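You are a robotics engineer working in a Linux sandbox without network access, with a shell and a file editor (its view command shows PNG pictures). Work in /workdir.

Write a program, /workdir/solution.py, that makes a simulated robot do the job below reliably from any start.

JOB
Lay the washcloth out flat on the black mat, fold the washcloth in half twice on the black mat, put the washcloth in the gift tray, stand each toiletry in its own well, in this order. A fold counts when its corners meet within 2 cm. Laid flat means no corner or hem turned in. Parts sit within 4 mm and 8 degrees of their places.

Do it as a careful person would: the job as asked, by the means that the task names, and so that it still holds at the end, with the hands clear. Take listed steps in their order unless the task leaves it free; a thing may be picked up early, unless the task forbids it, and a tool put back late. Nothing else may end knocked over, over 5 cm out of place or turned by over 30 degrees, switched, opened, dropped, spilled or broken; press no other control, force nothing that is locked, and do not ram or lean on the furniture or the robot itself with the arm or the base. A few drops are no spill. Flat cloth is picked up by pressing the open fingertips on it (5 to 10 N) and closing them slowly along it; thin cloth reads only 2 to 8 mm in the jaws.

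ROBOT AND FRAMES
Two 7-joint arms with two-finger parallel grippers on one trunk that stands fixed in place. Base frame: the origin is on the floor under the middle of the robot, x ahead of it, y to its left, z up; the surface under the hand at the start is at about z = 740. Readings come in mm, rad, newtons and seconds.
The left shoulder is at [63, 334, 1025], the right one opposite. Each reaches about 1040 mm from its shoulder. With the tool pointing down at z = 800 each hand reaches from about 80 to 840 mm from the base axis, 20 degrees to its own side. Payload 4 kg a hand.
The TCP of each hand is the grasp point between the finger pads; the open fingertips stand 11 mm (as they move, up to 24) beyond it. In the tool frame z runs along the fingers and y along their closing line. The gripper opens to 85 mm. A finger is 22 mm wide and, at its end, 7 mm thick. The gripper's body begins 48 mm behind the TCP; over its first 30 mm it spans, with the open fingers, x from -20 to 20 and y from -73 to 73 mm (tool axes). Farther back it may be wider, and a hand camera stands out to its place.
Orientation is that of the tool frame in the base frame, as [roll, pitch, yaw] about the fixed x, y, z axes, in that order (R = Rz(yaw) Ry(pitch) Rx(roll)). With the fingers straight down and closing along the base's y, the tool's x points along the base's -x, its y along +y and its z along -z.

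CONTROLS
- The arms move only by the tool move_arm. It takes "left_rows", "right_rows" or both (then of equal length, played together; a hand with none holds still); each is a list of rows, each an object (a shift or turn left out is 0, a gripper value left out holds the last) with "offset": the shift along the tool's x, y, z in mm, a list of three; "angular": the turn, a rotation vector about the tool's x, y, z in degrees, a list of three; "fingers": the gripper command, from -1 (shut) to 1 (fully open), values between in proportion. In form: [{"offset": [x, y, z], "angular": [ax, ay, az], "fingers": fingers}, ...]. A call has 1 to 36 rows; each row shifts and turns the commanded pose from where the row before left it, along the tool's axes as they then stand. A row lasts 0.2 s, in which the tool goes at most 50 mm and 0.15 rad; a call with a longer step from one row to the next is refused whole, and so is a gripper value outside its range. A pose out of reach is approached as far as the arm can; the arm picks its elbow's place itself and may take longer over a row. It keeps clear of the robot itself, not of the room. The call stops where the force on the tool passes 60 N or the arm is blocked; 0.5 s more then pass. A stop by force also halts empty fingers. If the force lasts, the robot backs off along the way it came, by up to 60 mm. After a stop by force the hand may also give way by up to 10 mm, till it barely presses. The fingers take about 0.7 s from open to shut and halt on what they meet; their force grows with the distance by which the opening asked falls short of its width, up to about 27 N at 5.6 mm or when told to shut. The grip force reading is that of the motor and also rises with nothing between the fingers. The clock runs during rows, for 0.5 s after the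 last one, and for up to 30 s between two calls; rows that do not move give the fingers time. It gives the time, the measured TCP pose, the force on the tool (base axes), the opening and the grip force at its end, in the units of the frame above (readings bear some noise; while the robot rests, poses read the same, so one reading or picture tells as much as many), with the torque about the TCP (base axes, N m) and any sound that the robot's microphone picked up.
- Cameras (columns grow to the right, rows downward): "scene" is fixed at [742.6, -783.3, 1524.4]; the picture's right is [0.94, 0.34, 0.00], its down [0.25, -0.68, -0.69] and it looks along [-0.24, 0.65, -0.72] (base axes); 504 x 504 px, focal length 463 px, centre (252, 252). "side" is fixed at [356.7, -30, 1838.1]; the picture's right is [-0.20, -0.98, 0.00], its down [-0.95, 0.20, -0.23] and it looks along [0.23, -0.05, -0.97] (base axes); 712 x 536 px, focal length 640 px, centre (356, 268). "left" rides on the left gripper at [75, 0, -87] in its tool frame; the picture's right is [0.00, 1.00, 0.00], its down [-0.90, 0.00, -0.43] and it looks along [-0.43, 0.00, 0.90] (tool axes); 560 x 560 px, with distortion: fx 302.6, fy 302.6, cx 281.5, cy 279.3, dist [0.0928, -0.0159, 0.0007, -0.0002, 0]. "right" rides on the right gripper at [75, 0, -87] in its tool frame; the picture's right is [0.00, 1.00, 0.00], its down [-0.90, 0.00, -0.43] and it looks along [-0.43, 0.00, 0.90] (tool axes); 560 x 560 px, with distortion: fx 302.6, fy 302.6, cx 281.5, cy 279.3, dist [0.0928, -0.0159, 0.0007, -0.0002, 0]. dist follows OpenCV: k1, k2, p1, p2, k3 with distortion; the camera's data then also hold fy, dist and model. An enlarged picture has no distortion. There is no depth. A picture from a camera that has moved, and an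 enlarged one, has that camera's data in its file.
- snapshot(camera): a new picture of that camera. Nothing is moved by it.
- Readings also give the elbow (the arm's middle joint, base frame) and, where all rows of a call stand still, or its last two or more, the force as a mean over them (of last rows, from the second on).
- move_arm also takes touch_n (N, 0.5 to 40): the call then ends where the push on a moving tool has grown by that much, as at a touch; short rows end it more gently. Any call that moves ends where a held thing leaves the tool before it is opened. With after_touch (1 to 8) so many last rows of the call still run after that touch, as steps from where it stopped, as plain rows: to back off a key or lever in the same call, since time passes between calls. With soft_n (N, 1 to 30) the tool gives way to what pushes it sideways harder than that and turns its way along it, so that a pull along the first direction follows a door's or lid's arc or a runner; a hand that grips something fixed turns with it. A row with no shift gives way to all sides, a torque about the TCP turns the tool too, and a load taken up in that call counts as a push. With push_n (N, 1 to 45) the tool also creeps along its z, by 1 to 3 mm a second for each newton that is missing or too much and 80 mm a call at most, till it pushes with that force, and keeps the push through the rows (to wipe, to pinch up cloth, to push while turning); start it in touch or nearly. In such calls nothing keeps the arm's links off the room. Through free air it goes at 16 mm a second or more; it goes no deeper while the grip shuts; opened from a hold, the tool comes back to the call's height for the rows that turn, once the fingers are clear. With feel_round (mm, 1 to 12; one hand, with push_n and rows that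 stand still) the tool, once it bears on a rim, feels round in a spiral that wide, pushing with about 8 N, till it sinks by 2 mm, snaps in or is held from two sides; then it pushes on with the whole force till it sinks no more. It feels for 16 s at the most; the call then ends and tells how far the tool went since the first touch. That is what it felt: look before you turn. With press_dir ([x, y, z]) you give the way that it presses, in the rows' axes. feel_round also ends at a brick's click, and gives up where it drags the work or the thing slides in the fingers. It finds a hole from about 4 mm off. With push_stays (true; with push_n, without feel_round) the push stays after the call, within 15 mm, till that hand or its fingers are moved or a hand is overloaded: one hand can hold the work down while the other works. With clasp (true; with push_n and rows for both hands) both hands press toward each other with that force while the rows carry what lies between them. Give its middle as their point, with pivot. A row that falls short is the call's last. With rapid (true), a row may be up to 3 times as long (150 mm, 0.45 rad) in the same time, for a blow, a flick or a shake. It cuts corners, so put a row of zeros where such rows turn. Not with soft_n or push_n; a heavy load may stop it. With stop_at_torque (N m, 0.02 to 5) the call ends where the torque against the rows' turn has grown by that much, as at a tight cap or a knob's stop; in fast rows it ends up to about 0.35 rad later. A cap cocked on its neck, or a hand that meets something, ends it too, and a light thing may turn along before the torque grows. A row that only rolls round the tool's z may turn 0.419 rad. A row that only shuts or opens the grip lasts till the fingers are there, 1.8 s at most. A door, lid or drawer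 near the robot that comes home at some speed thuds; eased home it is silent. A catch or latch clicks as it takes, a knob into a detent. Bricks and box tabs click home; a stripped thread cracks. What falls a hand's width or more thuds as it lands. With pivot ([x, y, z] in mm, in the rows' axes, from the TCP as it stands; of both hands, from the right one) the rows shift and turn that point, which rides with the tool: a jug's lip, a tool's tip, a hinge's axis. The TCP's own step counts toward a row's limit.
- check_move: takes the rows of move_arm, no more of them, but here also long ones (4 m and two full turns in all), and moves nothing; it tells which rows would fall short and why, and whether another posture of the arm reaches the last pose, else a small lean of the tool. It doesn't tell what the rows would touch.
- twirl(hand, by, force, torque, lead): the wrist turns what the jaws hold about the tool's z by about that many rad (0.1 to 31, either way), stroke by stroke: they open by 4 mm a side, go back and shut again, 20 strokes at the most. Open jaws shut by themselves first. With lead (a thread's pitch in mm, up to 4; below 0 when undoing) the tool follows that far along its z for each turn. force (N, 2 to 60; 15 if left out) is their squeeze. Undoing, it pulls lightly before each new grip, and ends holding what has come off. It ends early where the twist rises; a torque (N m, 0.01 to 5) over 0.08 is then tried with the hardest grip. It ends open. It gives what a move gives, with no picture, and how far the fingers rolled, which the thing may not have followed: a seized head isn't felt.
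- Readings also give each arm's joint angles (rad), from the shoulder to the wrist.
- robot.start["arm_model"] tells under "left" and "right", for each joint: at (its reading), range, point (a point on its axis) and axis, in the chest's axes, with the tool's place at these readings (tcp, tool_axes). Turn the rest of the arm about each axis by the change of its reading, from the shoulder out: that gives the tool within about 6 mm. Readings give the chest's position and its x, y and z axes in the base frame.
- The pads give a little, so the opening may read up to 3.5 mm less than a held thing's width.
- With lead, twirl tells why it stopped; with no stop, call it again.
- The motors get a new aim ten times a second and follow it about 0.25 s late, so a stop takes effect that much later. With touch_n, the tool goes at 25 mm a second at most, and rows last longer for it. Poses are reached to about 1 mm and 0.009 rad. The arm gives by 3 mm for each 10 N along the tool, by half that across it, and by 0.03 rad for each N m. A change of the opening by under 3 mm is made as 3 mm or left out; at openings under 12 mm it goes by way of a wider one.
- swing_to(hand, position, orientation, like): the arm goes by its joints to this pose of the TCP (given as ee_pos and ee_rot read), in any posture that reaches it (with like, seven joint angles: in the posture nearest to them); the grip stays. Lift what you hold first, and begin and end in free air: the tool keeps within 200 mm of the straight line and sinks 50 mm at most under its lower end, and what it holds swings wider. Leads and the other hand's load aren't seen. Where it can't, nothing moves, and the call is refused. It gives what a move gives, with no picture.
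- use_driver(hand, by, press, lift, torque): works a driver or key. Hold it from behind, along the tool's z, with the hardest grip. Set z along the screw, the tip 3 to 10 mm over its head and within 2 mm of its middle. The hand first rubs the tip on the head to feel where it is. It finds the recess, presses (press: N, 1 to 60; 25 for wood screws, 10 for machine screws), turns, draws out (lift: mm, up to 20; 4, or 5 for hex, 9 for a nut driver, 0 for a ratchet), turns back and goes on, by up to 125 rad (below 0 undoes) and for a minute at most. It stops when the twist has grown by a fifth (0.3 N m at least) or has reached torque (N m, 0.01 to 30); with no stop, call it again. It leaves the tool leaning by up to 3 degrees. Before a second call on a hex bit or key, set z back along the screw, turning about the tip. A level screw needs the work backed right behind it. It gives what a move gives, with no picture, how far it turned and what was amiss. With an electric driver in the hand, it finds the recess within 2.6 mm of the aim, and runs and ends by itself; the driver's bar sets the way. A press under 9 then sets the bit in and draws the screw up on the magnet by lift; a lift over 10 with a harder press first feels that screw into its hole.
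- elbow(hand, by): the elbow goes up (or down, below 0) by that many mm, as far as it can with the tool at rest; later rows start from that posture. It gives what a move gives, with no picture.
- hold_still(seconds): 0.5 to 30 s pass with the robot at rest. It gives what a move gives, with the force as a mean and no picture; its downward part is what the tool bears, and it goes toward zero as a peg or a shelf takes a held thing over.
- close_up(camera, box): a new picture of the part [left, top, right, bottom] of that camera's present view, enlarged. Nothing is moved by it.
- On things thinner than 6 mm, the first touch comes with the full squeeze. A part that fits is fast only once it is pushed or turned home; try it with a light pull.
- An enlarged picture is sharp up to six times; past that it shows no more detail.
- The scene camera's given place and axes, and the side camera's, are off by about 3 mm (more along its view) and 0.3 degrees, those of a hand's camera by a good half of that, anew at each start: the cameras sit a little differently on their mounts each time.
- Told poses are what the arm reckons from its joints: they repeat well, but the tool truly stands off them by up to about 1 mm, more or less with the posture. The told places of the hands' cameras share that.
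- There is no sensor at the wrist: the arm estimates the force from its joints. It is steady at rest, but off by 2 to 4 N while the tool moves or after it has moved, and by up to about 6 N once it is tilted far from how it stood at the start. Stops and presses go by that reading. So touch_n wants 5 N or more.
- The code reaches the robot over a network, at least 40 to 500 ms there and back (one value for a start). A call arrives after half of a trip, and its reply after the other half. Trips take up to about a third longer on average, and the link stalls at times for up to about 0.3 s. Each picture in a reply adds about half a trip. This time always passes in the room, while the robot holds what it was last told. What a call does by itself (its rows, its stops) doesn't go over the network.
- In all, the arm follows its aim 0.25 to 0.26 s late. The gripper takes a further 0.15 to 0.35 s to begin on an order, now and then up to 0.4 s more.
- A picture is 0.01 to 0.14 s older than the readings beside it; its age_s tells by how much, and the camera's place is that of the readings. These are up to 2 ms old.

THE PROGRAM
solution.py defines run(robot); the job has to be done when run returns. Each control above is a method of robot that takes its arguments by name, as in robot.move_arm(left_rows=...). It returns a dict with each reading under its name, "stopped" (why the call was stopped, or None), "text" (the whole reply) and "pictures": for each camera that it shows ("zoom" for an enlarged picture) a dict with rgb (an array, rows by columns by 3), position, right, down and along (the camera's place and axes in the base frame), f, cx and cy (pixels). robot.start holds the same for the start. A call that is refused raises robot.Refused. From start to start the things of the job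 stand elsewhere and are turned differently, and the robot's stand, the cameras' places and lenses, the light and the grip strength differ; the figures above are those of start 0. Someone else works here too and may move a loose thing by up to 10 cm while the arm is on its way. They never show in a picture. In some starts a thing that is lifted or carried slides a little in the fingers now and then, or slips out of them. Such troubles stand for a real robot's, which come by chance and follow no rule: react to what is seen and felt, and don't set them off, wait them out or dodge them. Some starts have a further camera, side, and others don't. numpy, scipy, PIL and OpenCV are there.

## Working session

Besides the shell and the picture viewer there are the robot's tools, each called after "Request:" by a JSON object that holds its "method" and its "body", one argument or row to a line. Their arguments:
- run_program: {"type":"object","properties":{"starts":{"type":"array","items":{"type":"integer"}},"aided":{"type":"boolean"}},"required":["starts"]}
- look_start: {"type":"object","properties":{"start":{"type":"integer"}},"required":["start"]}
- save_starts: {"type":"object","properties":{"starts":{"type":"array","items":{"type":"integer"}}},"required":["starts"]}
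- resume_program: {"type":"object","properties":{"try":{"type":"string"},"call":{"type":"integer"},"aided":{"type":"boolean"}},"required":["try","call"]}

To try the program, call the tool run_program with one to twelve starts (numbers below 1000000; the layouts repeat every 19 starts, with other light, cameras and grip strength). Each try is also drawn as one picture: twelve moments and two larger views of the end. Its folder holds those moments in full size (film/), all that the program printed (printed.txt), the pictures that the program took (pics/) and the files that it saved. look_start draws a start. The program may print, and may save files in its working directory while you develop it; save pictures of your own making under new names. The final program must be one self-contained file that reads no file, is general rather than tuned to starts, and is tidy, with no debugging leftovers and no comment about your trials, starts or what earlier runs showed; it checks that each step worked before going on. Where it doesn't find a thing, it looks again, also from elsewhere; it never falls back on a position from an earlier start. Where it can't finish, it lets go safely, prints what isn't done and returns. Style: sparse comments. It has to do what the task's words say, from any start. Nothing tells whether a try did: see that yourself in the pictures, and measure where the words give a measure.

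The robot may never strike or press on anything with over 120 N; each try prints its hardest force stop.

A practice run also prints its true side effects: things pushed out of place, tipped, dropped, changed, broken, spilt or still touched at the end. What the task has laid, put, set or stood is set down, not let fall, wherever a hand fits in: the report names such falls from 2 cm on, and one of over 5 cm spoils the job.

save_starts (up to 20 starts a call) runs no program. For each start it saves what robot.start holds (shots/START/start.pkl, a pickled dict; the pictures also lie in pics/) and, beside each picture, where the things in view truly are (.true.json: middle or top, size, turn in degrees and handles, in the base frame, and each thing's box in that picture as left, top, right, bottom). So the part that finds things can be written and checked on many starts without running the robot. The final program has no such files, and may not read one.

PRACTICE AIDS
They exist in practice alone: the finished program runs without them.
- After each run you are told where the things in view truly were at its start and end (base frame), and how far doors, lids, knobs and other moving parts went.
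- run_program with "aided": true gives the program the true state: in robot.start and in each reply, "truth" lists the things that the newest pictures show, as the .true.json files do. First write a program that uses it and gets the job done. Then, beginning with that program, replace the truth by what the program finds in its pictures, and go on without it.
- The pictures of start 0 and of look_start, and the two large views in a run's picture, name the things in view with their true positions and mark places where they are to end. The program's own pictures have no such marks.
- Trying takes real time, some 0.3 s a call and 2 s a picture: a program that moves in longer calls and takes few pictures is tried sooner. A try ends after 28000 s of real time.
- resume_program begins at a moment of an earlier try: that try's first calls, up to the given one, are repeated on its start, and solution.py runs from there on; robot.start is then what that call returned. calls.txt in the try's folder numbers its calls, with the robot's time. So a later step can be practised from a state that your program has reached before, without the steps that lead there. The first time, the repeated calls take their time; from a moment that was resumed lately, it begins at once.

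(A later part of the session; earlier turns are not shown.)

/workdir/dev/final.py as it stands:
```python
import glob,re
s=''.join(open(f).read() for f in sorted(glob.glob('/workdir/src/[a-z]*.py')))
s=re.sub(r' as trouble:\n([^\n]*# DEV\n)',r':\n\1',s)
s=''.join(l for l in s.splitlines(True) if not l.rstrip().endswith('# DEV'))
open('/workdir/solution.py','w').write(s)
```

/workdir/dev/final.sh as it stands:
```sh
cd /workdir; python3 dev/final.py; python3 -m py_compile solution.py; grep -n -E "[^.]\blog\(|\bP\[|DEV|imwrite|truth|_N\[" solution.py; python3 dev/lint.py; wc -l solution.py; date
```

```bash
cd /workdir && sh dev/final.sh && cp solution.py dev/final_039.py && rm -rf src_039 && cp -r src src_039 && sed -n 1,520p solution.py
```

```text
long lines 11 135
2018 solution.py
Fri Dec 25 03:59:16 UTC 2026
import copy
import functools
import itertools

import cv2
import numpy as np
from scipy import ndimage, optimize, spatial
from scipy.spatial.transform import Rotation as Rot

HANDS = ('left', 'right')
SIDE = {'left': 1.0, 'right': -1.0}
OTHER = {'left': 'right', 'right': 'left'}
UP = np.array([0.0, 0.0, 1.0])
UPPER_ARM, FOREARM, WRIST = 420.8, 314.4, 309.5
OPEN = 85.0
TABLE = 740.0


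class Trouble(Exception):
    """A step did not work."""


# ---------------------------------------------------------------- geometry

def vec(*a):
    return np.array(a, float)


def at(p, z):
    return vec(p[0], p[1], z)


def norm(v):
    return float(np.linalg.norm(v))


def unit(v):
    return np.asarray(v, float) / max(norm(v), 1e-9)


def heading(v):
    return float(np.degrees(np.arctan2(v[1], v[0])))


def toward(deg):
    return vec(np.cos(np.radians(deg)), np.sin(np.radians(deg)), 0)


def wrap(deg, period=360):
    return (deg + period / 2) % period - period / 2


def turn(axis, deg):
    return Rot.from_rotvec(unit(axis) * np.radians(deg)).as_matrix()


def down(yaw):
    """Fingers straight down, the camera on the side that `yaw` points to."""
    return turn(UP, yaw) @ np.diag([1.0, -1.0, -1.0])


def lean(R, way, deg):
    """Tips the tool so that the fingers point more along the level direction `way`."""
    return turn(np.cross(way, UP), deg) @ R


def tip_length(opening):
    """How far the fingertips stand beyond the TCP."""
    return np.sqrt(57.15 ** 2 - (opening / 2 - 6) ** 2) - 32.8


def tcp(tip, R, opening=0.0):
    return tip - tip_length(opening) * R[:, 2]


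def square(centre, half, yaw=0.0):
    return np.array([centre + toward(yaw + a) * half * np.sqrt(2) for a in (45, 135, 225, 315)])


def shoulder(hand):
    return vec(60, 332 * SIDE[hand], 1025)


def zyz(M):
    return (np.arctan2(M[1, 2], M[0, 2]), np.arccos(np.clip(M[2, 2], -1, 1)), np.arctan2(M[2, 1], -M[2, 0]))


def posture(hand, p, R):
    """Joint angles with the elbow up for a tool pose, or None if it is too far."""
    span = p - WRIST * R[:, 2] - shoulder(hand)
    d = norm(span)
    if not 250 < d < UPPER_ARM + FOREARM - 3:
        return None
    azimuth = np.arctan2(span[1], span[0])
    bend = np.arccos((d * d - UPPER_ARM ** 2 - FOREARM ** 2) / (2 * UPPER_ARM * FOREARM))
    upper = np.arccos(span[2] / d) - np.arctan2(FOREARM * np.sin(bend), UPPER_ARM + FOREARM * np.cos(bend))
    ca, sa, cf, sf = np.cos(azimuth), np.sin(azimuth), np.cos(upper + bend), np.sin(upper + bend)
    forearm = np.array([[ca * cf, -sa, ca * sf], [sa * cf, ca, sa * sf], [-sf, 0, cf]])
    a, b, c = zyz(forearm.T @ R * vec(-1, -1, 1))
    s = SIDE[hand]
    return vec(-s * azimuth, upper, 0, bend, s * a, b, s * c)


def ease(hand, p, R, roll=True):
    """Roughly the radians left to the nearest joint limit; below 0 the pose is to be avoided."""
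    q = posture(hand, p, R)
    if q is None:
        return -0.5 - abs(norm(p - WRIST * R[:, 2] - shoulder(hand)) - 500) / 500
    return min(q[1] + 0.1, q[3] - 0.3, 2.45 - q[3], 1.98 - q[5], q[5] * np.cos(q[4]) - 0.3, 2.7 - abs(q[6]) * roll)


def within_reach(hand, tip, R):
    """The pose with the shut fingertips at `tip`, leaned away from R no more than the arm needs."""
    outward = at(tip - shoulder(hand), 0)
    leans = {deg: lean(R, outward, deg) for deg in range(-40, 51, 2)}
    best = max(leans, key=lambda deg: min(0.06, ease(hand, tcp(tip, leans[deg]), leans[deg], False)) - abs(deg) / 2000)
    return tcp(tip, leans[best]), leans[best]


def gap(left, right):
    """Roughly the free space between the two arms with the hands at these poses."""
    places = [(0, 0, 0), (0, 35, -60), (0, -35, -60), (70, 0, -100), (0, 0, -130), (0, 0, -200), (0, 0, -WRIST)]
    radii = vec(15, 30, 30, 35, 48, 48, 65, 60, 60, 60)
    balls = []
    for hand, (p, R) in zip(HANDS, (left, right)):
        points = p + np.array(places) @ R.T
        elbow = (points[-1] + shoulder(hand)) / 2 + UP * 200
        balls.append(np.vstack([points, np.linspace(points[-1], elbow, 4)[1:]]))
    return (np.linalg.norm(balls[0][:, None] - balls[1], axis=2) - radii[:, None] - radii).min()


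def clearance(points, pose, opening, camera=True):
    """How far each point is from the hand at this pose."""
    w, tip = opening / 2, tip_length(opening)
    boxes = np.array([[(-11, w, -48), (11, w + 8, tip)], [(-13, w, -48), (13, w + 20, tip - 18)],
                      [(-20, w, -48), (20, w + 33, tip - 36)], [(-20, 0, -78), (20, 73, -48)],
                      [(-45, 0, -300), (45, 50, -78)]] + [[(45, 0, -128), (100, 50, -72)]] * camera)
    local = (points - pose[0]) @ pose[1]
    local[..., 1] = np.abs(local[..., 1])
    local = local[..., None, :]
    return np.linalg.norm(local - np.clip(local, boxes[:, 0], boxes[:, 1]), axis=-1).min(-1)


def between(a, b, step=35.0, spin=0.13, rows=1):
    """Poses (p, R, opening) along the straight way from pose a to pose b."""
    shift = b[0] - a[0]
    rotation = Rot.from_matrix(a[1].T @ b[1]).as_rotvec()
    n = max(rows, int(np.ceil(norm(shift) / step)), int(np.ceil(norm(rotation) / spin)))
    opening = b[2] if len(b) > 2 else None
    return [(a[0] + shift * k / n, a[1] @ Rot.from_rotvec(rotation * k / n).as_matrix(), opening)
            for k in range(1, n + 1)]


def rows_of(start, poses):
    """The rows for move_arm that lead from a pose through further ones."""
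    p, R = start
    rows = []
    for q, Q, opening in poses:
        row = {'offset': (R.T @ (q - p)).tolist(), 'angular': Rot.from_matrix(R.T @ Q).as_rotvec(degrees=True).tolist()}
        if opening is not None:
            row['fingers'] = float(np.clip(2 * opening / OPEN - 1, -1, 1))
        rows.append(row)
        p, R = q, Q
    return rows


# ---------------------------------------------------------------- pictures

class View:
    """A picture with its camera."""

    def __init__(self, picture):
        self.rgb = picture['rgb']
        self.origin = np.array(picture['position'], float)
        self.axes = np.array([unit(picture[k]) for k in ('right', 'down', 'along')])
        self.focal = vec(picture['f'], picture.get('fy', picture['f']))
        self.centre = vec(picture['cx'], picture['cy']) - 0.5
        self.dist = np.array(picture.get('dist', np.zeros(5)), float)
        self.size = vec(self.rgb.shape[1], self.rgb.shape[0])
        self.calibrated = False

    def adjusted(self, error):
        """The same picture with its camera shifted (mm) and turned (degrees) along its own axes."""
        view = copy.copy(self)
        view.origin = self.origin + error[:3] @ self.axes
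        view.axes = Rot.from_rotvec(error[3:], degrees=True).as_matrix() @ self.axes
        return view

    def distort(self, xy):
        k1, k2, p1, p2, k3 = self.dist
        x, y = xy[..., 0], xy[..., 1]
        r = np.minimum(x * x + y * y, 2.5)
        gain = 1 + r * (k1 + r * (k2 + r * k3))
        return np.stack([x * gain + 2 * p1 * x * y + p2 * (r + 2 * x * x),
                         y * gain + 2 * p2 * x * y + p1 * (r + 2 * y * y)], -1)

    def project(self, points):
        c = (np.asarray(points, float) - self.origin) @ self.axes.T
        return self.distort(np.clip(c[..., :2] / np.maximum(c[..., 2:], 1e-3), -9, 9)) * self.focal + self.centre

    def rays(self, pixels):
        seen = (np.asarray(pixels, float) - self.centre) / self.focal
        xy = seen.copy()
        for _ in range(10):
            xy += seen - self.distort(xy)
        return np.concatenate([xy, np.ones_like(xy[..., :1])], -1) @ self.axes

    def on_plane(self, pixels, z):
        d = self.rays(pixels)
        return self.origin + d * ((z - self.origin[2]) / np.minimum(d[..., 2:], -1e-3))

    def inside(self, pixels, margin=0):
        return np.all((pixels >= margin) & (pixels <= self.size - 1 - margin), -1)

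    def sample(self, image, points):
        """Values of `image`, laid out like this picture, at a grid of places in the room."""
        uv = self.project(points).astype(np.float32)
        return cv2.remap(image, uv[..., 0], uv[..., 1], cv2.INTER_LINEAR)


# ---------------------------------------------------------------- the robot

class Rig:
    """Moves in base-frame poses and keeps the latest readings."""

    def __init__(self, robot):
        self.robot = robot
        self.state = dict(robot.start)
        pictures = robot.start.get('pictures') or {}
        self.mounts = {hand: (View(pictures[hand]), *self.pose(hand)) for hand in HANDS if hand in pictures}
        self.errors = {hand: (np.zeros(6), np.zeros(3)) for hand in HANDS}

    def call(self, name, **arguments):
        try:
            reply = getattr(self.robot, name)(**arguments)
        except self.robot.Refused as refusal:
            raise Trouble(f'{name} was refused: {refusal}')
        self.state.update(reply)
        return reply

    def pose(self, hand):
        return (np.array(self.state[hand + '_ee_pos'], float),
                Rot.from_euler('xyz', self.state[hand + '_ee_rot']).as_matrix())

    def tip(self, hand):
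        p, R = self.pose(hand)
        return p + tip_length(0) * R[:, 2]

    def width(self, hand):
        return self.state[hand + '_width']

    def force(self, hand):
        return np.array(self.state[hand + '_force'], float)

    def play(self, paths, **options):
        """Runs each hand's list of poses; False if the move was stopped or fell short."""
        n = max(len(path) for path in paths.values())
        paths = {hand: path + path[-1:] * (n - len(path)) for hand, path in paths.items()}
        for first in range(0, max(1, n - 1), 35):
            part = {hand: path[first:first + 36] for hand, path in paths.items()}
            reply = self.call('move_arm', **{h + '_rows': rows_of(self.pose(h), part[h]) for h in part}, **options)
            if reply['stopped'] or any(norm(self.pose(h)[0] - part[h][-1][0]) > 12 for h in part):
                return False
        return True

    def move(self, goals, step=35.0, **options):
        """Takes each hand straight through its list of poses, the hands keeping time with each other."""
        last = {hand: self.pose(hand) for hand in goals}
        paths = {hand: [] for hand in goals}
        for stage in zip(*goals.values()):
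            n = max(len(between(last[hand], goal, step)) for hand, goal in zip(goals, stage))
            for hand, goal in zip(goals, stage):
                paths[hand] += between(last[hand], goal, step, rows=n)
                last[hand] = goal
        return self.play(paths, **options)

    def go(self, hand, p, R=None, opening=None, step=35.0, **options):
        return self.move({hand: [(p, self.pose(hand)[1] if R is None else R, opening)]}, step, **options)

    def fingers(self, hands, opening):
        self.call('move_arm', **{hand + '_rows': [{'fingers': 2 * opening / OPEN - 1}] for hand in hands})

    def route(self, hand, p, R, opening, step=45.0):
        """A straight way that turns the wrist the way round that its last joint allows."""
        start, S = self.pose(hand)
        axis = np.cross(S[:, 2], R[:, 2])
        tilt = unit(axis) * np.arctan2(norm(axis), S[:, 2] @ R[:, 2])
        rest = (Rot.from_rotvec(tilt).as_matrix() @ S).T @ R
        wanted = self.roll_to(hand, p, R)
        roll = wanted + wrap(np.arctan2(rest[1, 0], rest[0, 0]) - wanted, 2 * np.pi)
        n = max(1, int(np.ceil(norm(p - start) / step)), int(np.ceil(np.hypot(roll, norm(tilt)) / 0.145)))
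        return [(start + (p - start) * s,
                 Rot.from_rotvec(tilt * s).as_matrix() @ S @ Rot.from_rotvec(UP * roll * s).as_matrix(), opening)
                for s in np.arange(1, n + 1) / n]

    def roll_to(self, hand, p, R):
        q = posture(hand, p, R)
        return 0.0 if q is None else SIDE[hand] * (q[6] - self.state[hand + '_joint angles'][6])

    def swing(self, hand, p, R):
        """Goes by the joints, which also brings a cramped arm back to its usual posture."""
        like = posture(hand, p, R)
        try:
            return like is not None and not self.call(
                'swing_to', hand=hand, position=p.tolist(), like=like.tolist(),
                orientation=Rot.from_matrix(R).as_euler('xyz').tolist())['stopped']
        except Trouble:
            return False

    def travel(self, goals, opening=None):
        """Takes hands through free air to their poses."""
        for _ in range(2):
            if self.play({hand: self.route(hand, *goal, opening) for hand, goal in goals.items()}):
                break
            if self.state['stopped']:
                return False
        for hand, (p, R) in goals.items():
            q = self.state[hand + '_joint angles']
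            cramped = q[5] < 0 or max(abs(q[0]), abs(q[2])) > 2.2 or norm(self.pose(hand)[0] - p) > 12
            if cramped and opening and min(p[2], self.pose(hand)[0][2]) > TABLE + 160:
                self.swing(hand, p, R)
        return all(norm(self.pose(hand)[0] - p) < 12 for hand, (p, R) in goals.items())

    def rise(self, hands, z):
        low = {hand: self.pose(hand) for hand in hands if self.pose(hand)[0][2] < z - 5}
        if low:
            self.move({hand: [(at(p, z), R)] for hand, (p, R) in low.items()})

    def corrected(self, hand, picture):
        on_mount, in_room = self.errors[hand]
        view = View(picture).adjusted(on_mount)
        view.origin -= in_room
        view.calibrated = on_mount.any()
        return view

    def snap(self, hand):
        return self.corrected(hand, self.call('snapshot', camera=hand)['pictures'][hand])

    def camera(self, hand, p, R):
        """The hand's camera as it stands at this pose of the tool."""
        if hand not in self.mounts:
            self.mounts[hand] = (self.snap(hand), *self.pose(hand))
        known, q, Q = self.mounts[hand]
        view = copy.copy(known)
        view.origin = p + R @ Q.T @ (known.origin - q)
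        view.axes = known.axes @ Q @ R.T
        return view

    def zoom(self, hand, points):
        """An enlarged picture, by the hand's camera, of these points."""
        view = self.camera(hand, *self.pose(hand))
        uv = view.project(points)
        half = int(np.clip((uv.max(0) - uv.min(0)).max() / 2, 40, view.size.min() / 2))
        centre = np.clip((uv.max(0) + uv.min(0)) / 2, half, view.size - half).astype(int)
        box = [int(v) for v in (*(centre - half), *(centre + half))]
        return self.corrected(hand, self.call('close_up', camera=hand, box=box)['pictures']['zoom'])

    def unhidden(self, hand, view, points):
        """Which of the points this hand leaves in sight."""
        rays = points - view.origin
        rays /= np.linalg.norm(rays, axis=1, keepdims=True)
        depths = norm(self.pose(hand)[0] - view.origin) * np.linspace(0.4, 1.4, 40)
        steps = view.origin + rays[:, None] * depths[:, None]
        return clearance(steps, self.pose(hand), self.width(hand), False).min(1) > 3

    def calibrate(self, hand, poses, sight):
        """Learns the camera's errors; `sight` gives the site in a view and which of its edge points show."""
        sightings, reached = [], []
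        for pose in poses:
            self.travel({hand: pose}, OPEN)
            view = self.snap(hand)
            site, shown = sight(view)
            if site is None:
                return False
            sightings.append((view, site, shown))
            reached.append(self.pose(hand))
        on_mount = mount_error(sightings)
        if on_mount is None:
            return False
        offsets = np.concatenate([view.origin - p for (view, _, _), (p, _) in zip(sightings, reached)])
        in_room = np.linalg.lstsq(np.vstack([np.c_[R, np.eye(3, 2)] for _, R in reached]), offsets, rcond=None)[0][3:]
        self.errors[hand] = on_mount, at(in_room, 0)
        return True

    def vantage(self, hand, target, eye, yaws=(0, 90, -90, 180)):
        """A pose from which the camera, at or near `eye`, sees the target clear of the fingers."""
        mount = self.camera(hand, np.zeros(3), np.eye(3)).origin
        home = unit(at(shoulder(hand) - eye, 0))
        choices = []
        for yaw, pull in itertools.product(yaws, (0, 40, -40, 80, -80, 120, 170, 230, 300)):
            place = eye + home * pull
            ray, wanted = down(yaw) @ unit(vec(-0.14, 0, 1)), unit(target - place)
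            axis = np.cross(ray, wanted)
            R = turn(axis, np.degrees(np.arcsin(norm(axis)))) @ down(yaw)
            p = place - R @ mount
            choices.append((5 * min(0.12, ease(hand, p, R)) - abs(pull) / 800 - abs(self.roll_to(hand, p, R)) / 15, p, R))
        return max(choices, key=lambda choice: choice[0])[1:]


# ---------------------------------------------------------------- seeing the cloth

MAT = vec(360, 380)
MAT_TOP = TABLE + 2
CLOTH = 280.0
CLOTH_TOP = MAT_TOP + 3.5


def chroma(rgb):
    """Log ratios of red and of blue to green."""
    c = np.log(rgb.astype(np.float32) + 4)
    return c[..., 0] - c[..., 1], c[..., 2] - c[..., 1]


def largest(mask):
    labels, n = ndimage.label(mask)
    return labels == 1 + np.argmax(np.bincount(labels.ravel())[1:]) if n else mask


def border(mask):
    found = cv2.findContours(mask.astype(np.uint8), cv2.RETR_EXTERNAL, cv2.CHAIN_APPROX_NONE)[0]
    return max(found, key=cv2.contourArea)[:, 0].astype(float)


def area(outline):
    return cv2.contourArea(outline[:, :2].astype(np.float32), oriented=True)


def balanced(view, blur=0.8):
    """The picture, smoothed, with the colour cast of its grey parts taken out."""
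    rgb = cv2.GaussianBlur(view.rgb.astype(np.float32), (0, 0), blur)
    red, blue = chroma(rgb)
    grey = (np.abs(red) < 0.14) & (np.abs(blue) < 0.18) & (rgb.max(2) < 240) & (rgb[..., 1] > 30)
    if grey.sum() > 500:
        rgb *= np.exp(-vec(np.median(red[grey]), 0, np.median(blue[grey]))).astype(np.float32)
    return rgb


def pink_mask(view):
    rgb = balanced(view)
    red, blue = chroma(rgb)
    excess = rgb[..., 0] - rgb[..., 1]
    core = largest(ndimage.binary_opening((red > 0.18) & (blue > -0.03) & (blue < 0.75 * red) & (excess > 20)))
    if core.sum() < 150:
        return None
    pale = (rgb[..., 0] > 190) & (excess > 16) & (blue > 0.015)
    mask = (excess > 0.42 * np.median(excess[core])) & (red > 0.12) & (blue > -0.14) | pale
    return ndimage.binary_fill_holes(ndimage.binary_propagation(core & mask, mask=mask))


def cloth_outline(view, z):
    """The cloth's outline on the plane at height z: anticlockwise, a point for each millimetre."""
    mask = pink_mask(view)
    if mask is None:
        return None
    line = view.on_plane(ndimage.gaussian_filter1d(border(mask), 1.0, axis=0, mode='wrap'), z)
    line = line if area(line) > 0 else line[::-1]
    line = np.vstack([line, line[:1]])
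    run = np.r_[0, np.cumsum(np.linalg.norm(np.diff(line, axis=0), axis=1))]
    if not 100 < run[-1] < 4000:
        return None
    return np.column_stack([np.interp(np.arange(int(run[-1])), run, line[:, k]) for k in range(3)])


def middle(outline):
    m = cv2.moments(outline[:, :2].astype(np.float32))
    return vec(m['m10'] / m['m00'], m['m01'] / m['m00'], outline[0, 2])


class Corner:
    """A sharp, roughly square tip of an outline."""

    def __init__(self, outline, index):
        self.score = 0.0
        sides, anchors, self.lengths = [], [], []
        for way in (1, -1):
            run = outline[(index + way * np.arange(260)) % len(outline)]
            anchor = run[4:17].mean(0)
            side = unit(run[11:17].mean(0) - run[4:10].mean(0))
            chords = run[8:] - run[:-8]
            bent = chords[4:] @ side < 0.8 * np.linalg.norm(chords[4:], axis=1)
            self.lengths.append(8 + (np.argmax(bent) if bent.any() else len(bent)))
            sides.append(side)
            anchors.append(anchor)
        self.sides = sides
        self.angle = np.degrees(np.arccos(np.clip(sides[0] @ sides[1], -1, 1)))
        self.inward = unit(sides[0] + sides[1])
        along = np.linalg.lstsq(np.column_stack([sides[0], -sides[1]]), anchors[1] - anchors[0], rcond=None)[0]
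        self.point = anchors[0] + along[0] * sides[0]
        half = np.radians(self.angle / 2)
        self.radius = norm(self.point - outline[index]) * np.sin(half) / max(1 - np.sin(half), 0.05)


def bends(outline, span, least):
    ahead, behind = np.roll(outline, -span, 0) - outline, outline - np.roll(outline, span, 0)
    bend = np.degrees(np.arctan2(np.cross(behind, ahead)[:, 2], (ahead * behind).sum(1)))
    return np.flatnonzero((bend > least) & (bend == ndimage.maximum_filter1d(bend, 3 * span, mode='wrap')))


def sharp_corners(outline):
    found = [Corner(outline, i) for i in bends(outline, 7, 45)]
    return [c for c in found if 55 < c.angle < 112 and c.radius < 6.5]


def meet(origins, directions):
    """The point nearest to several rays, and by how much they miss it."""
    across = [np.eye(3) - np.outer(d, d) for d in map(unit, directions)]
    point = np.linalg.solve(sum(across), sum(A @ o for A, o in zip(across, origins)))
    return point, max(norm(A @ (point - o)) for A, o in zip(across, origins))


def lying_corners(views, z):
    """Corners seen from two places, with their true heights, the most open first."""
    outlines = [cloth_outline(view, z) for view in views]
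    if any(outline is None for outline in outlines):
        return []
    first, second = map(sharp_corners, outlines)
    found = []
    for a in first:
        for b in second:
            if norm(a.point - b.point) < 12 and a.inward @ b.inward > 0.9:
```

```bash
cd /workdir && sed -n 520,1050p solution.py
```

```text
            if norm(a.point - b.point) < 12 and a.inward @ b.inward > 0.9:
                origins = [view.origin for view in views]
                point, miss = meet(origins, [a.point - origins[0], b.point - origins[1]])
                if miss < 2.5:
                    best = max(a, b, key=lambda c: min(c.lengths))
                    best.height = point[2] - z
                    best.point = at(point, z)
                    best.score = (min(70, *best.lengths) + 0.1 * min(100, max(best.lengths))
                                  - 4 * max(0, abs(best.height) - 4) - 1.5 * max(0, abs(a.angle + b.angle - 180) / 2 - 8)
                                  - 6 * max(0, (a.radius + b.radius) / 2 - 3.5))
                    found.append(best)
    return sorted(found, key=lambda c: -c.score)


def box_round(points):
    """The centre, the two sides and the turn (within 45 degrees) of the smallest rectangle round the points."""
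    centre, sides, yaw = cv2.minAreaRect(points[:, :2].astype(np.float32))
    if abs(wrap(yaw, 180)) > 45:
        sides = sides[::-1]
    return vec(*centre, points[0, 2]), vec(*sides), wrap(yaw, 90)


def mat_box(view):
    """The rectangle round the dark patch that the cloth lies on."""
    rgb = balanced(view, 1.2)
    red, blue = chroma(rgb)
    clear = np.broadcast_to(np.arange(len(rgb))[:, None] < view.centre[1] + 0.12 * view.focal[1], red.shape)
    grey = (np.abs(red) < 0.2) & (np.abs(blue) < 0.22) & clear
    level = cv2.threshold(np.uint8(16 * np.sqrt(rgb[..., 1][grey])), 0, 255, cv2.THRESH_OTSU)[0]
    dark = grey & (16 * np.sqrt(rgb[..., 1]) < level)
    cloth = pink_mask(view)
    if cloth is not None:
        dark |= ndimage.binary_dilation(cloth, iterations=3) & clear
    patch = largest(ndimage.binary_opening(ndimage.binary_fill_holes(dark), iterations=4))
    patch &= grey
    if patch.sum() < 2000:
        return None
    return box_round(view.on_plane(cv2.convexHull(np.argwhere(patch)[:, ::-1].astype(np.int32))[:, 0], MAT_TOP))


def flat_corners(outline):
    """The four corners, from the far left one anticlockwise, if the outline is that of the cloth lying flat."""
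    centre, sides, yaw = box_round(outline)
    if np.abs(sides - CLOTH).max() > 18:
        return None
    tips = [int(np.argmax(outline @ toward(yaw + a))) for a in (45, 135, 225, 315)]
    points = outline[tips]
    spans = np.linalg.norm(points - np.roll(points, 1, 0), axis=1)
    diagonals = np.linalg.norm(points[:2] - points[2:], axis=1) / np.sqrt(2)
    if area(outline) < 0.92 * CLOTH ** 2 or spans.min() < CLOTH - 32 or diagonals.min() < CLOTH - 19:
        return None
    corners = [Corner(outline, tip) for tip in tips]
    for corner, point in zip(corners, points):
        corner.inward = unit(centre - point)
        corner.point = point
    return corners


def outer_corner(outline, way):
    """The corner, toward `way`, of a square that just takes in the tips of all layers there."""
    axes = np.array([toward(way - 45), toward(way + 45)])
    tip = outline[np.argmax(outline @ toward(way))]
    near = outline[np.linalg.norm(outline - tip, axis=1) < 35]
    return tip + ((near - tip) @ axes.T).max(0) @ axes


def jutting_tip(outline, outer, direction):
    """The point of the outline near `outer` that lies farthest in this direction."""
    beyond = np.maximum(np.linalg.norm(outline - outer, axis=1) - 30, 0)
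    return outline[np.argmax(outline @ unit(direction) - beyond)]


def extent(*points):
    """The greatest distance between any two of the points, seen from above."""
    return spatial.distance.pdist(np.array(points)[:, :2]).max()


def top_corner(view, outer, way):
    """The top layer's corner: the innermost place near `outer` from which two edges run off squarely."""
    half = 150
    steps = np.arange(-half, half + 1) / 2
    grid = outer - toward(way) * 40 + steps[:, None, None] * toward(way - 45) + steps[:, None] * toward(way + 45)
    light = np.log(view.sample(view.rgb.astype(np.float32).mean(2), grid) + 10)
    light = np.clip(light - np.median(light[half - 40:half, half - 40:half]), -0.4, 0.4)

    def edges(image):
        slope = ndimage.gaussian_filter(image, (1.5, 3), (1, 0)) - ndimage.gaussian_filter(image, (6, 3), (1, 0))
        return slope / (1.5 * np.median(np.abs(slope[half - 70:half, half - 70:half])) + 1e-5)

    def rays(image, slant):
        M = cv2.getRotationMatrix2D((half, half), slant, 1)
        turned = cv2.warpAffine(image, M, image.shape, borderMode=cv2.BORDER_REPLICATE)
        run = ndimage.uniform_filter1d(np.clip(edges(turned), -5, 5), 49, 1, origin=24)
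        return cv2.warpAffine(np.abs(run), M, image.shape, flags=cv2.INTER_LINEAR | cv2.WARP_INVERSE_MAP)

    def crest(image, i, j):
        profile = np.abs(edges(image)[i - 1:i + 24, j - 20:j - 8].mean(1))
        peaks = (profile == ndimage.maximum_filter1d(profile, 9)) & (profile > 3)
        return i - 1 + np.argmax(peaks) if peaks.any() else i + 4

    first, second = (np.max([rays(image, slant) for slant in range(-24, 25, 3)], 0) for image in (light, light.T))
    found = half - 30 + np.argwhere(np.minimum(first, second.T)[half - 30:half + 75, half - 30:half + 75] > 3.1)
    if not len(found):
        return None
    i, j = found[np.argmin(found.sum(1))]
    return grid[crest(light, i, j), crest(light.T, j, i)]


def looks_folded(outline):
    sides = box_round(outline)[1]
    return sides.min() < 0.65 * CLOTH and area(outline) > 0.83 * sides.prod()


def well_inside(outline, way, depth=32):
    """The point that lies farthest toward `way` among those well within the outline."""
    contour = outline[::3, :2].astype(np.float32)
    grid = np.array(list(itertools.product(*(np.arange(low, high, 6.0) for low, high in zip(contour.min(0), contour.max(0))))))
    depths = np.array([cv2.pointPolygonTest(contour, tuple(map(float, point)), True) for point in grid])
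    deep = grid[depths >= min(depth, depths.max())]
    return at(deep[np.argmax(deep @ toward(way)[:2])], CLOTH_TOP)


def blunt_corners(outline, known):
    """The outline's other tips: folds, and corners that are crumpled or lie on each other."""
    found = []
    for index in bends(outline, 22, 40):
        tip = Corner(outline, index)
        tip.point = outline[index]
        tip.inward = unit(outline[index - 60] + outline[(index + 60) % len(outline)] - 2 * tip.point)
        if all(norm(tip.point - corner.point) > 25 for corner in known):
            found.append(tip)
    return found


def side_pairs(outline, corners):
    """Pairs of corners that a straight side joins, with a merit: over 100 where it is a whole edge."""
    place = {c: np.argmin(np.linalg.norm(outline - c.point, axis=1)) for c in corners}
    pairs = []
    for a, b in itertools.permutations(corners, 2):
        run, chord = (place[b] - place[a]) % len(outline), b.point - a.point
        if (CLOTH - 50 < run < CLOTH + 40 and 185 < norm(chord) < CLOTH + 10 and min(a.score, b.score) > 42
                and min(a.sides[0] @ unit(chord), -b.sides[1] @ unit(chord)) > 0.5):
            pairs.append((100 + min(a.score, b.score) + 0.2 * norm(chord) - 0.3 * abs(run - CLOTH), a, b))
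        elif 175 < norm(chord) < CLOTH + 30 and run < 1.12 * norm(chord):
            pairs.append((0.5 * (a.score + b.score) - 0.2 * abs(run - CLOTH + 10), a, b))
    return sorted(pairs, key=lambda pair: -pair[0])


# ---------------------------------------------------------------- seeing the tray

TRAY = vec(270, 210)
TRAY_TOP = TABLE + 36
TRAY_FLOOR = TABLE + 6
WELL_FLOOR = TABLE + 18
WELL_ROW = 91.7
COMPARTMENT = -40.0
WELLS = {'toner bottle': (79.9, 17), 'cream jar': (30.9, 22), 'soap carton': (-14.2, (25, 13)),
         'serum bottle': (-51.3, 13.5), 'balm stick': (-85.3, 10)}


def ring(size, z, x=0.0, y=0.0, pitch=3.0):
    """Points round a level circle (a radius) or rectangle (two half sides), and their outward normals."""
    if np.isscalar(size):
        normals = np.array([toward(a) for a in np.linspace(0, 360, max(24, int(6.3 * size / pitch)), endpoint=False)])
        return normals * size + vec(x, y, z), normals
    points, normals = [], []
    for a in (0, 90, 180, 270):
        out, along = toward(a) * at(size, 0), toward(a + 90) * at(size, 0)
        for s in np.linspace(-1, 1, int(2 * norm(along) / pitch) + 2):
            points.append(out + s * along)
            normals.append(toward(a))
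    return np.array(points) + vec(x, y, z), np.array(normals)


def tray_edges():
    """The edges of the tray's top face in the tray's own frame, with normals that point off that face."""
    holes = [ring((88, 97), TRAY_TOP, COMPARTMENT, pitch=6)]
    holes += [ring(size, TRAY_TOP - 1, WELL_ROW, y) for y, size in WELLS.values()]
    points, normals = ring(TRAY / 2, TRAY_TOP, pitch=6)
    return np.vstack([points] + [p for p, _ in holes]), np.vstack([normals] + [-n for _, n in holes])


class Site:
    """Where a thing with known edges is. The edges' normals point from their light side to the dark."""

    EDGES = NORMALS = None

    def __init__(self, x, y, yaw):
        self.centre, self.yaw, self.R = vec(x, y, 0), yaw, turn(UP, yaw)

    def spot(self, x, y, z):
        return self.centre + self.R @ vec(x, y, z)

    def local(self, points):
        return (points - self.centre) @ self.R

    def edges(self):
        return self.centre + self.EDGES @ self.R.T, self.NORMALS @ self.R.T

    def moved(self, x, y, yaw):
        return type(self)(self.centre[0] + x, self.centre[1] + y, self.yaw + yaw)


class Tray(Site):
    EDGES, NORMALS = tray_edges()


class Mat(Site):
    EDGES, NORMALS = ring(MAT / 2, MAT_TOP, pitch=6) * vec(1, -1)[:, None, None]


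def search_tray(view, near, reach):
    """The best match for the tray's edges within `reach` of the tray `near`."""
    cell, half = 2.5, 70
    steps = np.arange(-half - int(reach / cell), half + int(reach / cell) + 1) * cell
    grid = near.centre + np.stack(np.broadcast_arrays(steps[:, None], steps, TRAY_TOP), -1)
    light = np.log(view.sample(cv2.GaussianBlur(view.rgb[..., 1].astype(np.float32), (0, 0), 1), grid) + 10)
    slope = np.dstack([ndimage.gaussian_filter(light, 1, order) for order in ((1, 0), (0, 1))])
    slope *= view.inside(view.project(grid), 10)[..., None] / (np.linalg.norm(slope, axis=2, keepdims=True) + 0.02)
    found = []
    for yaw in near.yaw + np.arange(-36, 37, 2):
        points, normals = Tray(0, 0, yaw).edges()
        pattern = np.zeros((2 * half + 1, 2 * half + 1, 2), np.float32)
        np.add.at(pattern, tuple(np.round(points[:, :2].T / cell).astype(int) + half), -normals[:, :2])
        match = cv2.matchTemplate(slope, pattern, cv2.TM_CCORR)
        i, j = np.unravel_index(match.argmax(), match.shape)
        found.append((match.max(), *grid[i + half, j + half, :2], yaw))
    return Tray(*max(found)[1:])


def trace_edges(view, site, shown, reach):
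    """Which of the shown edge points have an edge in the picture within `reach`, and its pixels."""
    points, normals = site.edges()
    wall = ((view.origin - points) * normals).sum(1) / (view.origin[2] - TRAY_TOP) * (TRAY_TOP - TABLE)
    grazed = (wall > 0) & (wall < reach + 1) & (points[:, 2] == TRAY_TOP)
    index = np.flatnonzero(shown & ~grazed & view.inside(view.project(points), 10))
    if not len(index):
        return index, np.zeros((0, 2)), 0.0
    offsets = np.arange(-reach - 2, reach + 2, 0.1)
    lines = points[index, None] + offsets[:, None] * normals[index, None]
    light = view.sample(cv2.GaussianBlur(view.rgb[..., 1].astype(np.float32), (0, 0), 0.8), lines)
    fall = -ndimage.gaussian_filter1d(light, 4, order=1)
    best = 20 + fall[:, 20:-20].argmax(1)
    rows = np.arange(len(index))
    good = (light[rows, best - 18] > 1.05 * light[rows, best + 18] + 2) & (np.abs(offsets[best]) < reach - 0.2)
    return index[good], view.project(lines[rows, best])[good], good.mean()


def edge_errors(view, site, index, pixels):
    points, normals = (part[index] for part in site.edges())
    return ((view.on_plane(pixels, points[:, 2:]) - points) * normals).sum(1)


def fit_site(view, site, shown, off=5):
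    """The site moved onto its edges in the picture, or None if too few of them are there."""
    slack = 0 if view.calibrated else 4
    for reach in (off + slack, 2.5 + slack):
        index, pixels, share = trace_edges(view, site, shown, reach)
        if len(index) < 40:
            return None
        fit = optimize.least_squares(lambda v: np.r_[edge_errors(view, site.moved(*v), index, pixels), 0.1 * v],
                                     np.zeros(3), loss='soft_l1', f_scale=0.3 + slack / 2)
        site = site.moved(*fit.x)
    return site if share * np.mean(np.abs(fit.fun) < 1.5 + slack) > 0.5 else None


def mount_error(sightings):
    """How the camera sits off its told place, from views of a site taken with the hand turned several ways."""
    traces = [trace_edges(view, site, shown, 7.5)[:2] for view, site, shown in sightings]
    site = sightings[0][1]

    def misses(v):
        return np.concatenate([edge_errors(view.adjusted(v[3:]), site.moved(*v[:3]), *trace)
                               for (view, _, _), trace in zip(sightings, traces)])

    def errors(v):
        # The views cannot tell a roll of the camera from a turn of the site, so the roll is held back hardest.
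        miss = misses(v)
        return np.r_[miss / (1 + (miss / 0.6) ** 2) ** 0.25, v[3:] * vec(0.5, 0.5, 0.5, 6, 6, 25)]

    rough = optimize.least_squares(errors, np.zeros(9)).x
    traces = [trace_edges(view.adjusted(rough[3:]), site.moved(*rough[:3]), shown, 2.5)[:2] for view, _, shown in sightings]
    best = optimize.least_squares(errors, rough).x
    return best[3:] if np.median(np.abs(misses(best))) < 0.4 and norm(best[3:6]) < 15 and norm(best[6:]) < 1 else None


def colour_cast(view, tray):
    """The chroma of the grey table beside the tray."""
    places = [[tray.spot(x, y, TABLE) for x in range(-120, 180, 10)] for y in range(-240, -130, 10)]
    return np.median(chroma(view.sample(cv2.blur(view.rgb.astype(np.float32), (5, 5)), places)), (1, 2))


# ---------------------------------------------------------------- seeing the toiletries

# Hue and its tolerance in degrees, and the least strength, in the plane of `chroma`.
COLOURS = {'gold': (-78, 25, 0.3), 'orange': (-31, 21, 0.22), 'blue': (136, 25, 0.11),
           'purple': (66, 22, 0.14), 'green': (-144, 25, 0.14)}
# The parts from the foot up: colour, radius or half sides, bottom, top.
PARTS = {'toner bottle': (('blue', 16, 0, 72), ('gold', 10.3, 72, 90)),
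         'cream jar': (('white', 21, 0, 28), ('gold', 20.3, 28, 40)),
         'soap carton': (('green', (12, 24), 0, 50),),
         'serum bottle': (('orange', 12.5, 0, 52), ('gold', 7.5, 52, 76)),
         'balm stick': (('purple', 9, 0, 41), ('gold', 8.7, 41, 62))}


class Colours(dict):
    """For each colour, how much each pixel of a view has it, from 0 to 1; under 'white', the log brightness."""

    def __init__(self, view, cast):
        super().__init__()
        self.view = view
        rgb = cv2.GaussianBlur(view.rgb.astype(np.float32), (0, 0), 0.7)
        red, blue = chroma(rgb)
        tint = np.clip((255 - rgb.min(2)) / 40, 0, 1)
        gain = 1 + 1.5 * (rgb.max(2) > 247) * (red < -0.02)  # overexposed greens and blues turn pale
        red, blue = gain * (red - tint * cast[0]), gain * (blue - tint * cast[1])
        hue, strength = np.degrees(np.arctan2(blue, red)), np.hypot(red, blue)
        hue += 12 * np.clip((rgb[..., 0] - 180) / 75, 0, 1) * (blue < -0.3)  # bright orange pales toward yellow
        for name, (wanted, tolerance, least) in COLOURS.items():
            self[name] = (np.clip((tolerance - np.abs(wrap(hue - wanted))) / 8 + 0.5, 0, 1)
                          * np.clip((strength / least - 1) * 1.7 + 0.5, 0, 1)).astype(np.float32)
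        self['white'] = np.log(rgb[..., 1] + 10)
        self['gold'][self.glare(rgb)] = 1

    def glare(self, rgb):
        """Small round patches where a cap mirrors a lamp."""
        bright = (rgb[..., 0] > max(215, 0.93 * rgb[..., 0].max())) & (rgb[..., 1] > 195)
        _, labels, stats, _ = cv2.connectedComponentsWithStats(np.uint8(bright), connectivity=4)
        extent = stats[:, 2:4].max(1)
        small = extent * (self.view.origin[2] - TABLE - 60) / self.view.focal[0] < 60
        return bright & (small & (stats[:, cv2.CC_STAT_AREA] > 0.25 * extent ** 2))[labels]


@functools.lru_cache(None)
def rims(size, low, high):
    return np.vstack([ring(size, z, pitch=3 if np.isscalar(size) else 99)[0] for z in (low, high)])


class Thing:
    """A toiletry: the middle of its foot, its axes with z from foot to top, and how much of it a well hides."""

    def __init__(self, name, foot, R, hidden=0.0):
        self.name, self.foot, self.R, self.hidden = name, foot, R, hidden
        self.parts = [(colour, size, max(low, hidden), high) for colour, size, low, high in PARTS[name]]
        self.main = next(part for part in self.parts if part[0] != 'white')
        self.height = self.parts[-1][3]
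        self.middle = self.point(self.height / 2)
        self.round = np.isscalar(self.main[1])
        self.size = np.r_[2 * np.broadcast_to(self.parts[0][1], 2), self.height]
        self.upright = R[2, 2] > 0.98
        self.score = self.quality = 0.0

    def point(self, height):
        return self.foot + self.R[:, 2] * height

    def moved(self, shift, rotation=np.eye(3)):
        """Shifted, and turned about its middle."""
        R = rotation @ self.R
        return Thing(self.name, self.middle + shift - R[:, 2] * self.height / 2, R, self.hidden)

    def resting(self, floor):
        return self.moved(UP * (floor - self.lowest()))

    def carried(self, before, after):
        """Where it is once the hand that holds it has gone from one pose to another."""
        rotation = after[1] @ before[1].T
        return Thing(self.name, after[0] + rotation @ (self.foot - before[0]), rotation @ self.R)

    def surface(self):
        rings = [ring(size, z, pitch=6)[0] for _, size, low, high in self.parts for z in np.linspace(low, high, 5)]
        return self.foot + np.vstack(rings) @ self.R.T

    def lowest(self):
        return self.foot[2] + min(np.vstack([rims(*part[1:]) for part in self.parts]) @ self.R[2])

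    def hulls(self, view):
        return [cv2.convexHull(view.project(self.foot + rims(*part[1:]) @ self.R.T).astype(np.float32))[:, 0]
                for part in self.parts]

    def match(self, colours):
        """How well the parts' outlines divide their colours from the rest of the picture, up to 1."""
        view = colours.view
        scale = view.focal[0] / max(60, (self.middle - view.origin) @ view.axes[2])
        offsets = np.maximum(vec(0.4, 0.9, 1.8, 3.5) * scale, vec(0.7, 1.2, 1.8, 2.5))
        total = 0.0
        for (colour, *_), hull in zip(self.parts, self.hulls(view)):
            sides = np.roll(hull, -1, 0) - hull
            lengths = np.linalg.norm(sides, axis=1) + 1e-6
            run = np.r_[0, np.cumsum(lengths)]
            marks = (np.arange(120) + 0.5) * run[-1] / 120
            k = np.searchsorted(run, marks) - 1
            along = sides[k] / lengths[k, None]
            points = hull[k] + along * (marks - run[k])[:, None]
            probes = np.float32(points + np.r_[-offsets, offsets][:, None, None] * along[:, ::-1] * (1, -1))
            values = cv2.remap(colours[colour], probes[..., 0], probes[..., 1], cv2.INTER_LINEAR,
                               borderMode=cv2.BORDER_REPLICATE)
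            steps = (values[:4] - values[4:]) * view.inside(points)
            total += np.minimum(2 * np.abs(steps[:2]), 0.3).mean() if colour == 'white' else steps.mean()
        return total / len(self.parts)

    def coverage(self, colours):
        """For each coloured part, how much more of its colour lies where it shows than just round it."""
        view = colours.view
        hulls = self.hulls(view)
        margin = int(np.ceil(3 * view.focal[0] / norm(self.middle - view.origin)))
        labels = np.zeros(view.rgb.shape[:2], np.uint8)
        from_top = (view.origin - self.point(self.parts[0][3])) @ self.R[:, 2] > 0
        for k in range(len(hulls))[::1 if from_top else -1]:
            cv2.fillConvexPoly(labels, np.int32(hulls[k] * 16), k + 1, shift=4)
        found = []
        for k, (colour, *_) in enumerate(self.parts):
            inside = labels == k + 1
            around = (cv2.dilate(np.uint8(inside), None, iterations=margin) > 0) & ~inside
            if colour != 'white':
                found.append(colours[colour][inside].mean() - colours[colour][around].mean() if around.any() else 0.0)
        return found


def fit_thing(thing, sights, shifts, turns=(), step=4.0, finest=0.12):
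    """Climbs to the pose that matches best, shifting along and turning about the given axes."""
    def score(candidate):
        return np.mean([candidate.match(colours) for colours in sights])

    def nudged(amounts):
        shift = sum((a * axis for a, axis in zip(amounts, shifts)), np.zeros(3))
        spin = sum((a * axis for a, axis in zip(amounts[len(shifts):], turns)), np.zeros(3))
        return thing.moved(shift, Rot.from_rotvec(spin / 28).as_matrix())

    turns = [axis for axis in turns if not (thing.round and abs(axis @ thing.R[:, 2]) > 0.95)]
    n = len(shifts) + len(turns)
    amounts = np.zeros(n)
    for size in (step, -step / 2):
        amounts = optimize.minimize(lambda v: -score(nudged(v)), amounts, method='Nelder-Mead', options={
            'initial_simplex': amounts + size * np.vstack([np.zeros(n), np.eye(n)]), 'xatol': finest, 'fatol': 1}).x
    best = nudged(amounts)
    best.score = score(best)
    best.quality = np.mean([best.coverage(colours) for colours in sights], 0).min()
    return best


def patches(colours, name):
    """The middles of the patches that have the main colour of this toiletry."""
    colour = next(part[0] for part in PARTS[name] if part[0] != 'white')
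    _, _, stats, middles = cv2.connectedComponentsWithStats(np.uint8(colours[colour] > 0.5))
    sizes = stats[:, cv2.CC_STAT_AREA] * ((colours.view.origin[2] - TABLE) / colours.view.focal[0]) ** 2
    return [middles[k] for k in np.argsort(-sizes) if k and 40 < sizes[k] < 12000][:16]


def attitudes(name):
    """The ways the toiletry can stand or lie."""
    yaws = [turn(UP, yaw) for yaw in range(0, 360, 15)]
    lying = [R @ turn((0, 1, 0), 90) for R in yaws]
    if np.isscalar(PARTS[name][0][1]):
        return [np.eye(3)] + lying + [turn((0, 1, 0), 180)] * (PARTS[name][0][0] == 'white')
    return yaws[:12] + lying[:12]


LEANS = [turn(UP, yaw) @ turn((0, 1, 0), tilt) for yaw in range(0, 360, 30) for tilt in (30, 60, 120)]


def search_thing(name, sights, ways, floors, turns=(UP,)):
    """Poses the toiletry may have, resting in one of `ways` at one of the heights `floors`, the best first."""
    guesses = []
    for R, floor in itertools.product(ways, floors):
        model = Thing(name, np.zeros(3), R).resting(floor)
        centre = model.point(np.mean(model.main[2:]))
        for colours in sights:
            if name not in colours:
                colours[name] = patches(colours, name)
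            for pixel in colours[name]:
                place = colours.view.on_plane(pixel, centre[2])
                behind = unit(at(place - colours.view.origin, 0)) * (14 if R[2, 2] < -0.5 else 0)
                thing = model.moved(place + behind - centre)
                guesses.append((np.mean([thing.match(c) for c in sights]), thing))
    guesses.sort(key=lambda guess: -guess[0])
    found = []
    for kind in (1, 0, -1):
        found += [fit_thing(thing, sights, np.eye(3)[:2 + (len(floors) > 1)], turns, finest=0.25)
                  for thing in [thing for _, thing in guesses if round(thing.R[2, 2]) == kind][:5]]
    return sorted(filter(convincing, found), key=lambda thing: -thing.score)


def convincing(thing):
    return thing.quality > (0.64 if thing.main is thing.parts[-1] and thing.R[2, 2] > -0.5 else 0.35)


def read_label(carton, sights):
    """The carton's pose, turned so that the longer line of its print is the upper one."""
    view = max((colours.view for colours in sights), key=lambda v: abs(unit(v.origin - carton.middle) @ carton.R[:, 0]))
    face = carton.middle + carton.R[:, 0] * np.sign((view.origin - carton.middle) @ carton.R[:, 0]) * carton.size[0] / 2
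    steps = np.arange(-21.5, 21.6, 0.25)
    readings = []
    for quarter in (0, 90):
        turned = carton.moved(0, turn(carton.R[:, 0], quarter))
        light = view.sample(view.rgb[..., 1].astype(np.float32),
                            face + steps[:, None, None] * turned.R[:, 2] + steps[:, None] * turned.R[:, 1])
        light = ndimage.gaussian_filter(light, (1.5, 3)) + 1
        ink = np.maximum(0.98 - light / ndimage.grey_closing(light, (33, 1)), 0)
        bands = ndimage.uniform_filter1d(ink, 20, 0)
        upper, lower = max(zip(bands[72:], bands), key=lambda lines: min(line.sum() for line in lines))
        lengths = [(line > 0.4 * line[40:-40].mean()).sum() for line in (upper, lower)]
        readings.append((min(upper.sum(), lower.sum()), quarter + 180 * (lengths[0] < lengths[1])))
    return carton.moved(0, turn(carton.R[:, 0], max(readings)[1]))


# ---------------------------------------------------------------- handling the cloth

JAWS = 55.0
BITE = 49.0
SPAN = CLOTH - 46
SAFE_Z = TABLE + 170
FOLD_TOLERANCE = 20.0


class Pinch:
    """A hold on the cloth. The inner finger lands on `spot`, and `way` leads from the outer finger to it.

    With no layers given, both fingers land on the cloth, either side of the spot, and take a tuck of its top.
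    """

    def __init__(self, hand, spot, way, sign, jaws=JAWS, layers=1):
        self.hand, self.way, self.sign, self.jaws, self.layers = hand, way, sign, jaws, layers
        self.step, self.steepest = {0: (0, 0), 1: (2, 20), 2: (8, 20), 4: (17, 20)}[layers]
        self.spot = at(spot, MAT_TOP + self.step + 1)
        leans = {deg: lean(self.tool(way), toward(way + 90), deg) for deg in range(-36, 37, 4)}
        eases = {}
        for deg, self.R in leans.items():
            eases[deg] = min(0.1, ease(hand, *self.above(0)), ease(hand, *self.above(90, jaws))) - abs(deg) / 300
        best = max(eases, key=eases.get)
        self.R, self.ease = leans[best], eases[best]
        self.mark, self.spot = self.spot, self.spot + toward(way + 90) * np.clip(best / 2.5, -7, 7)
```

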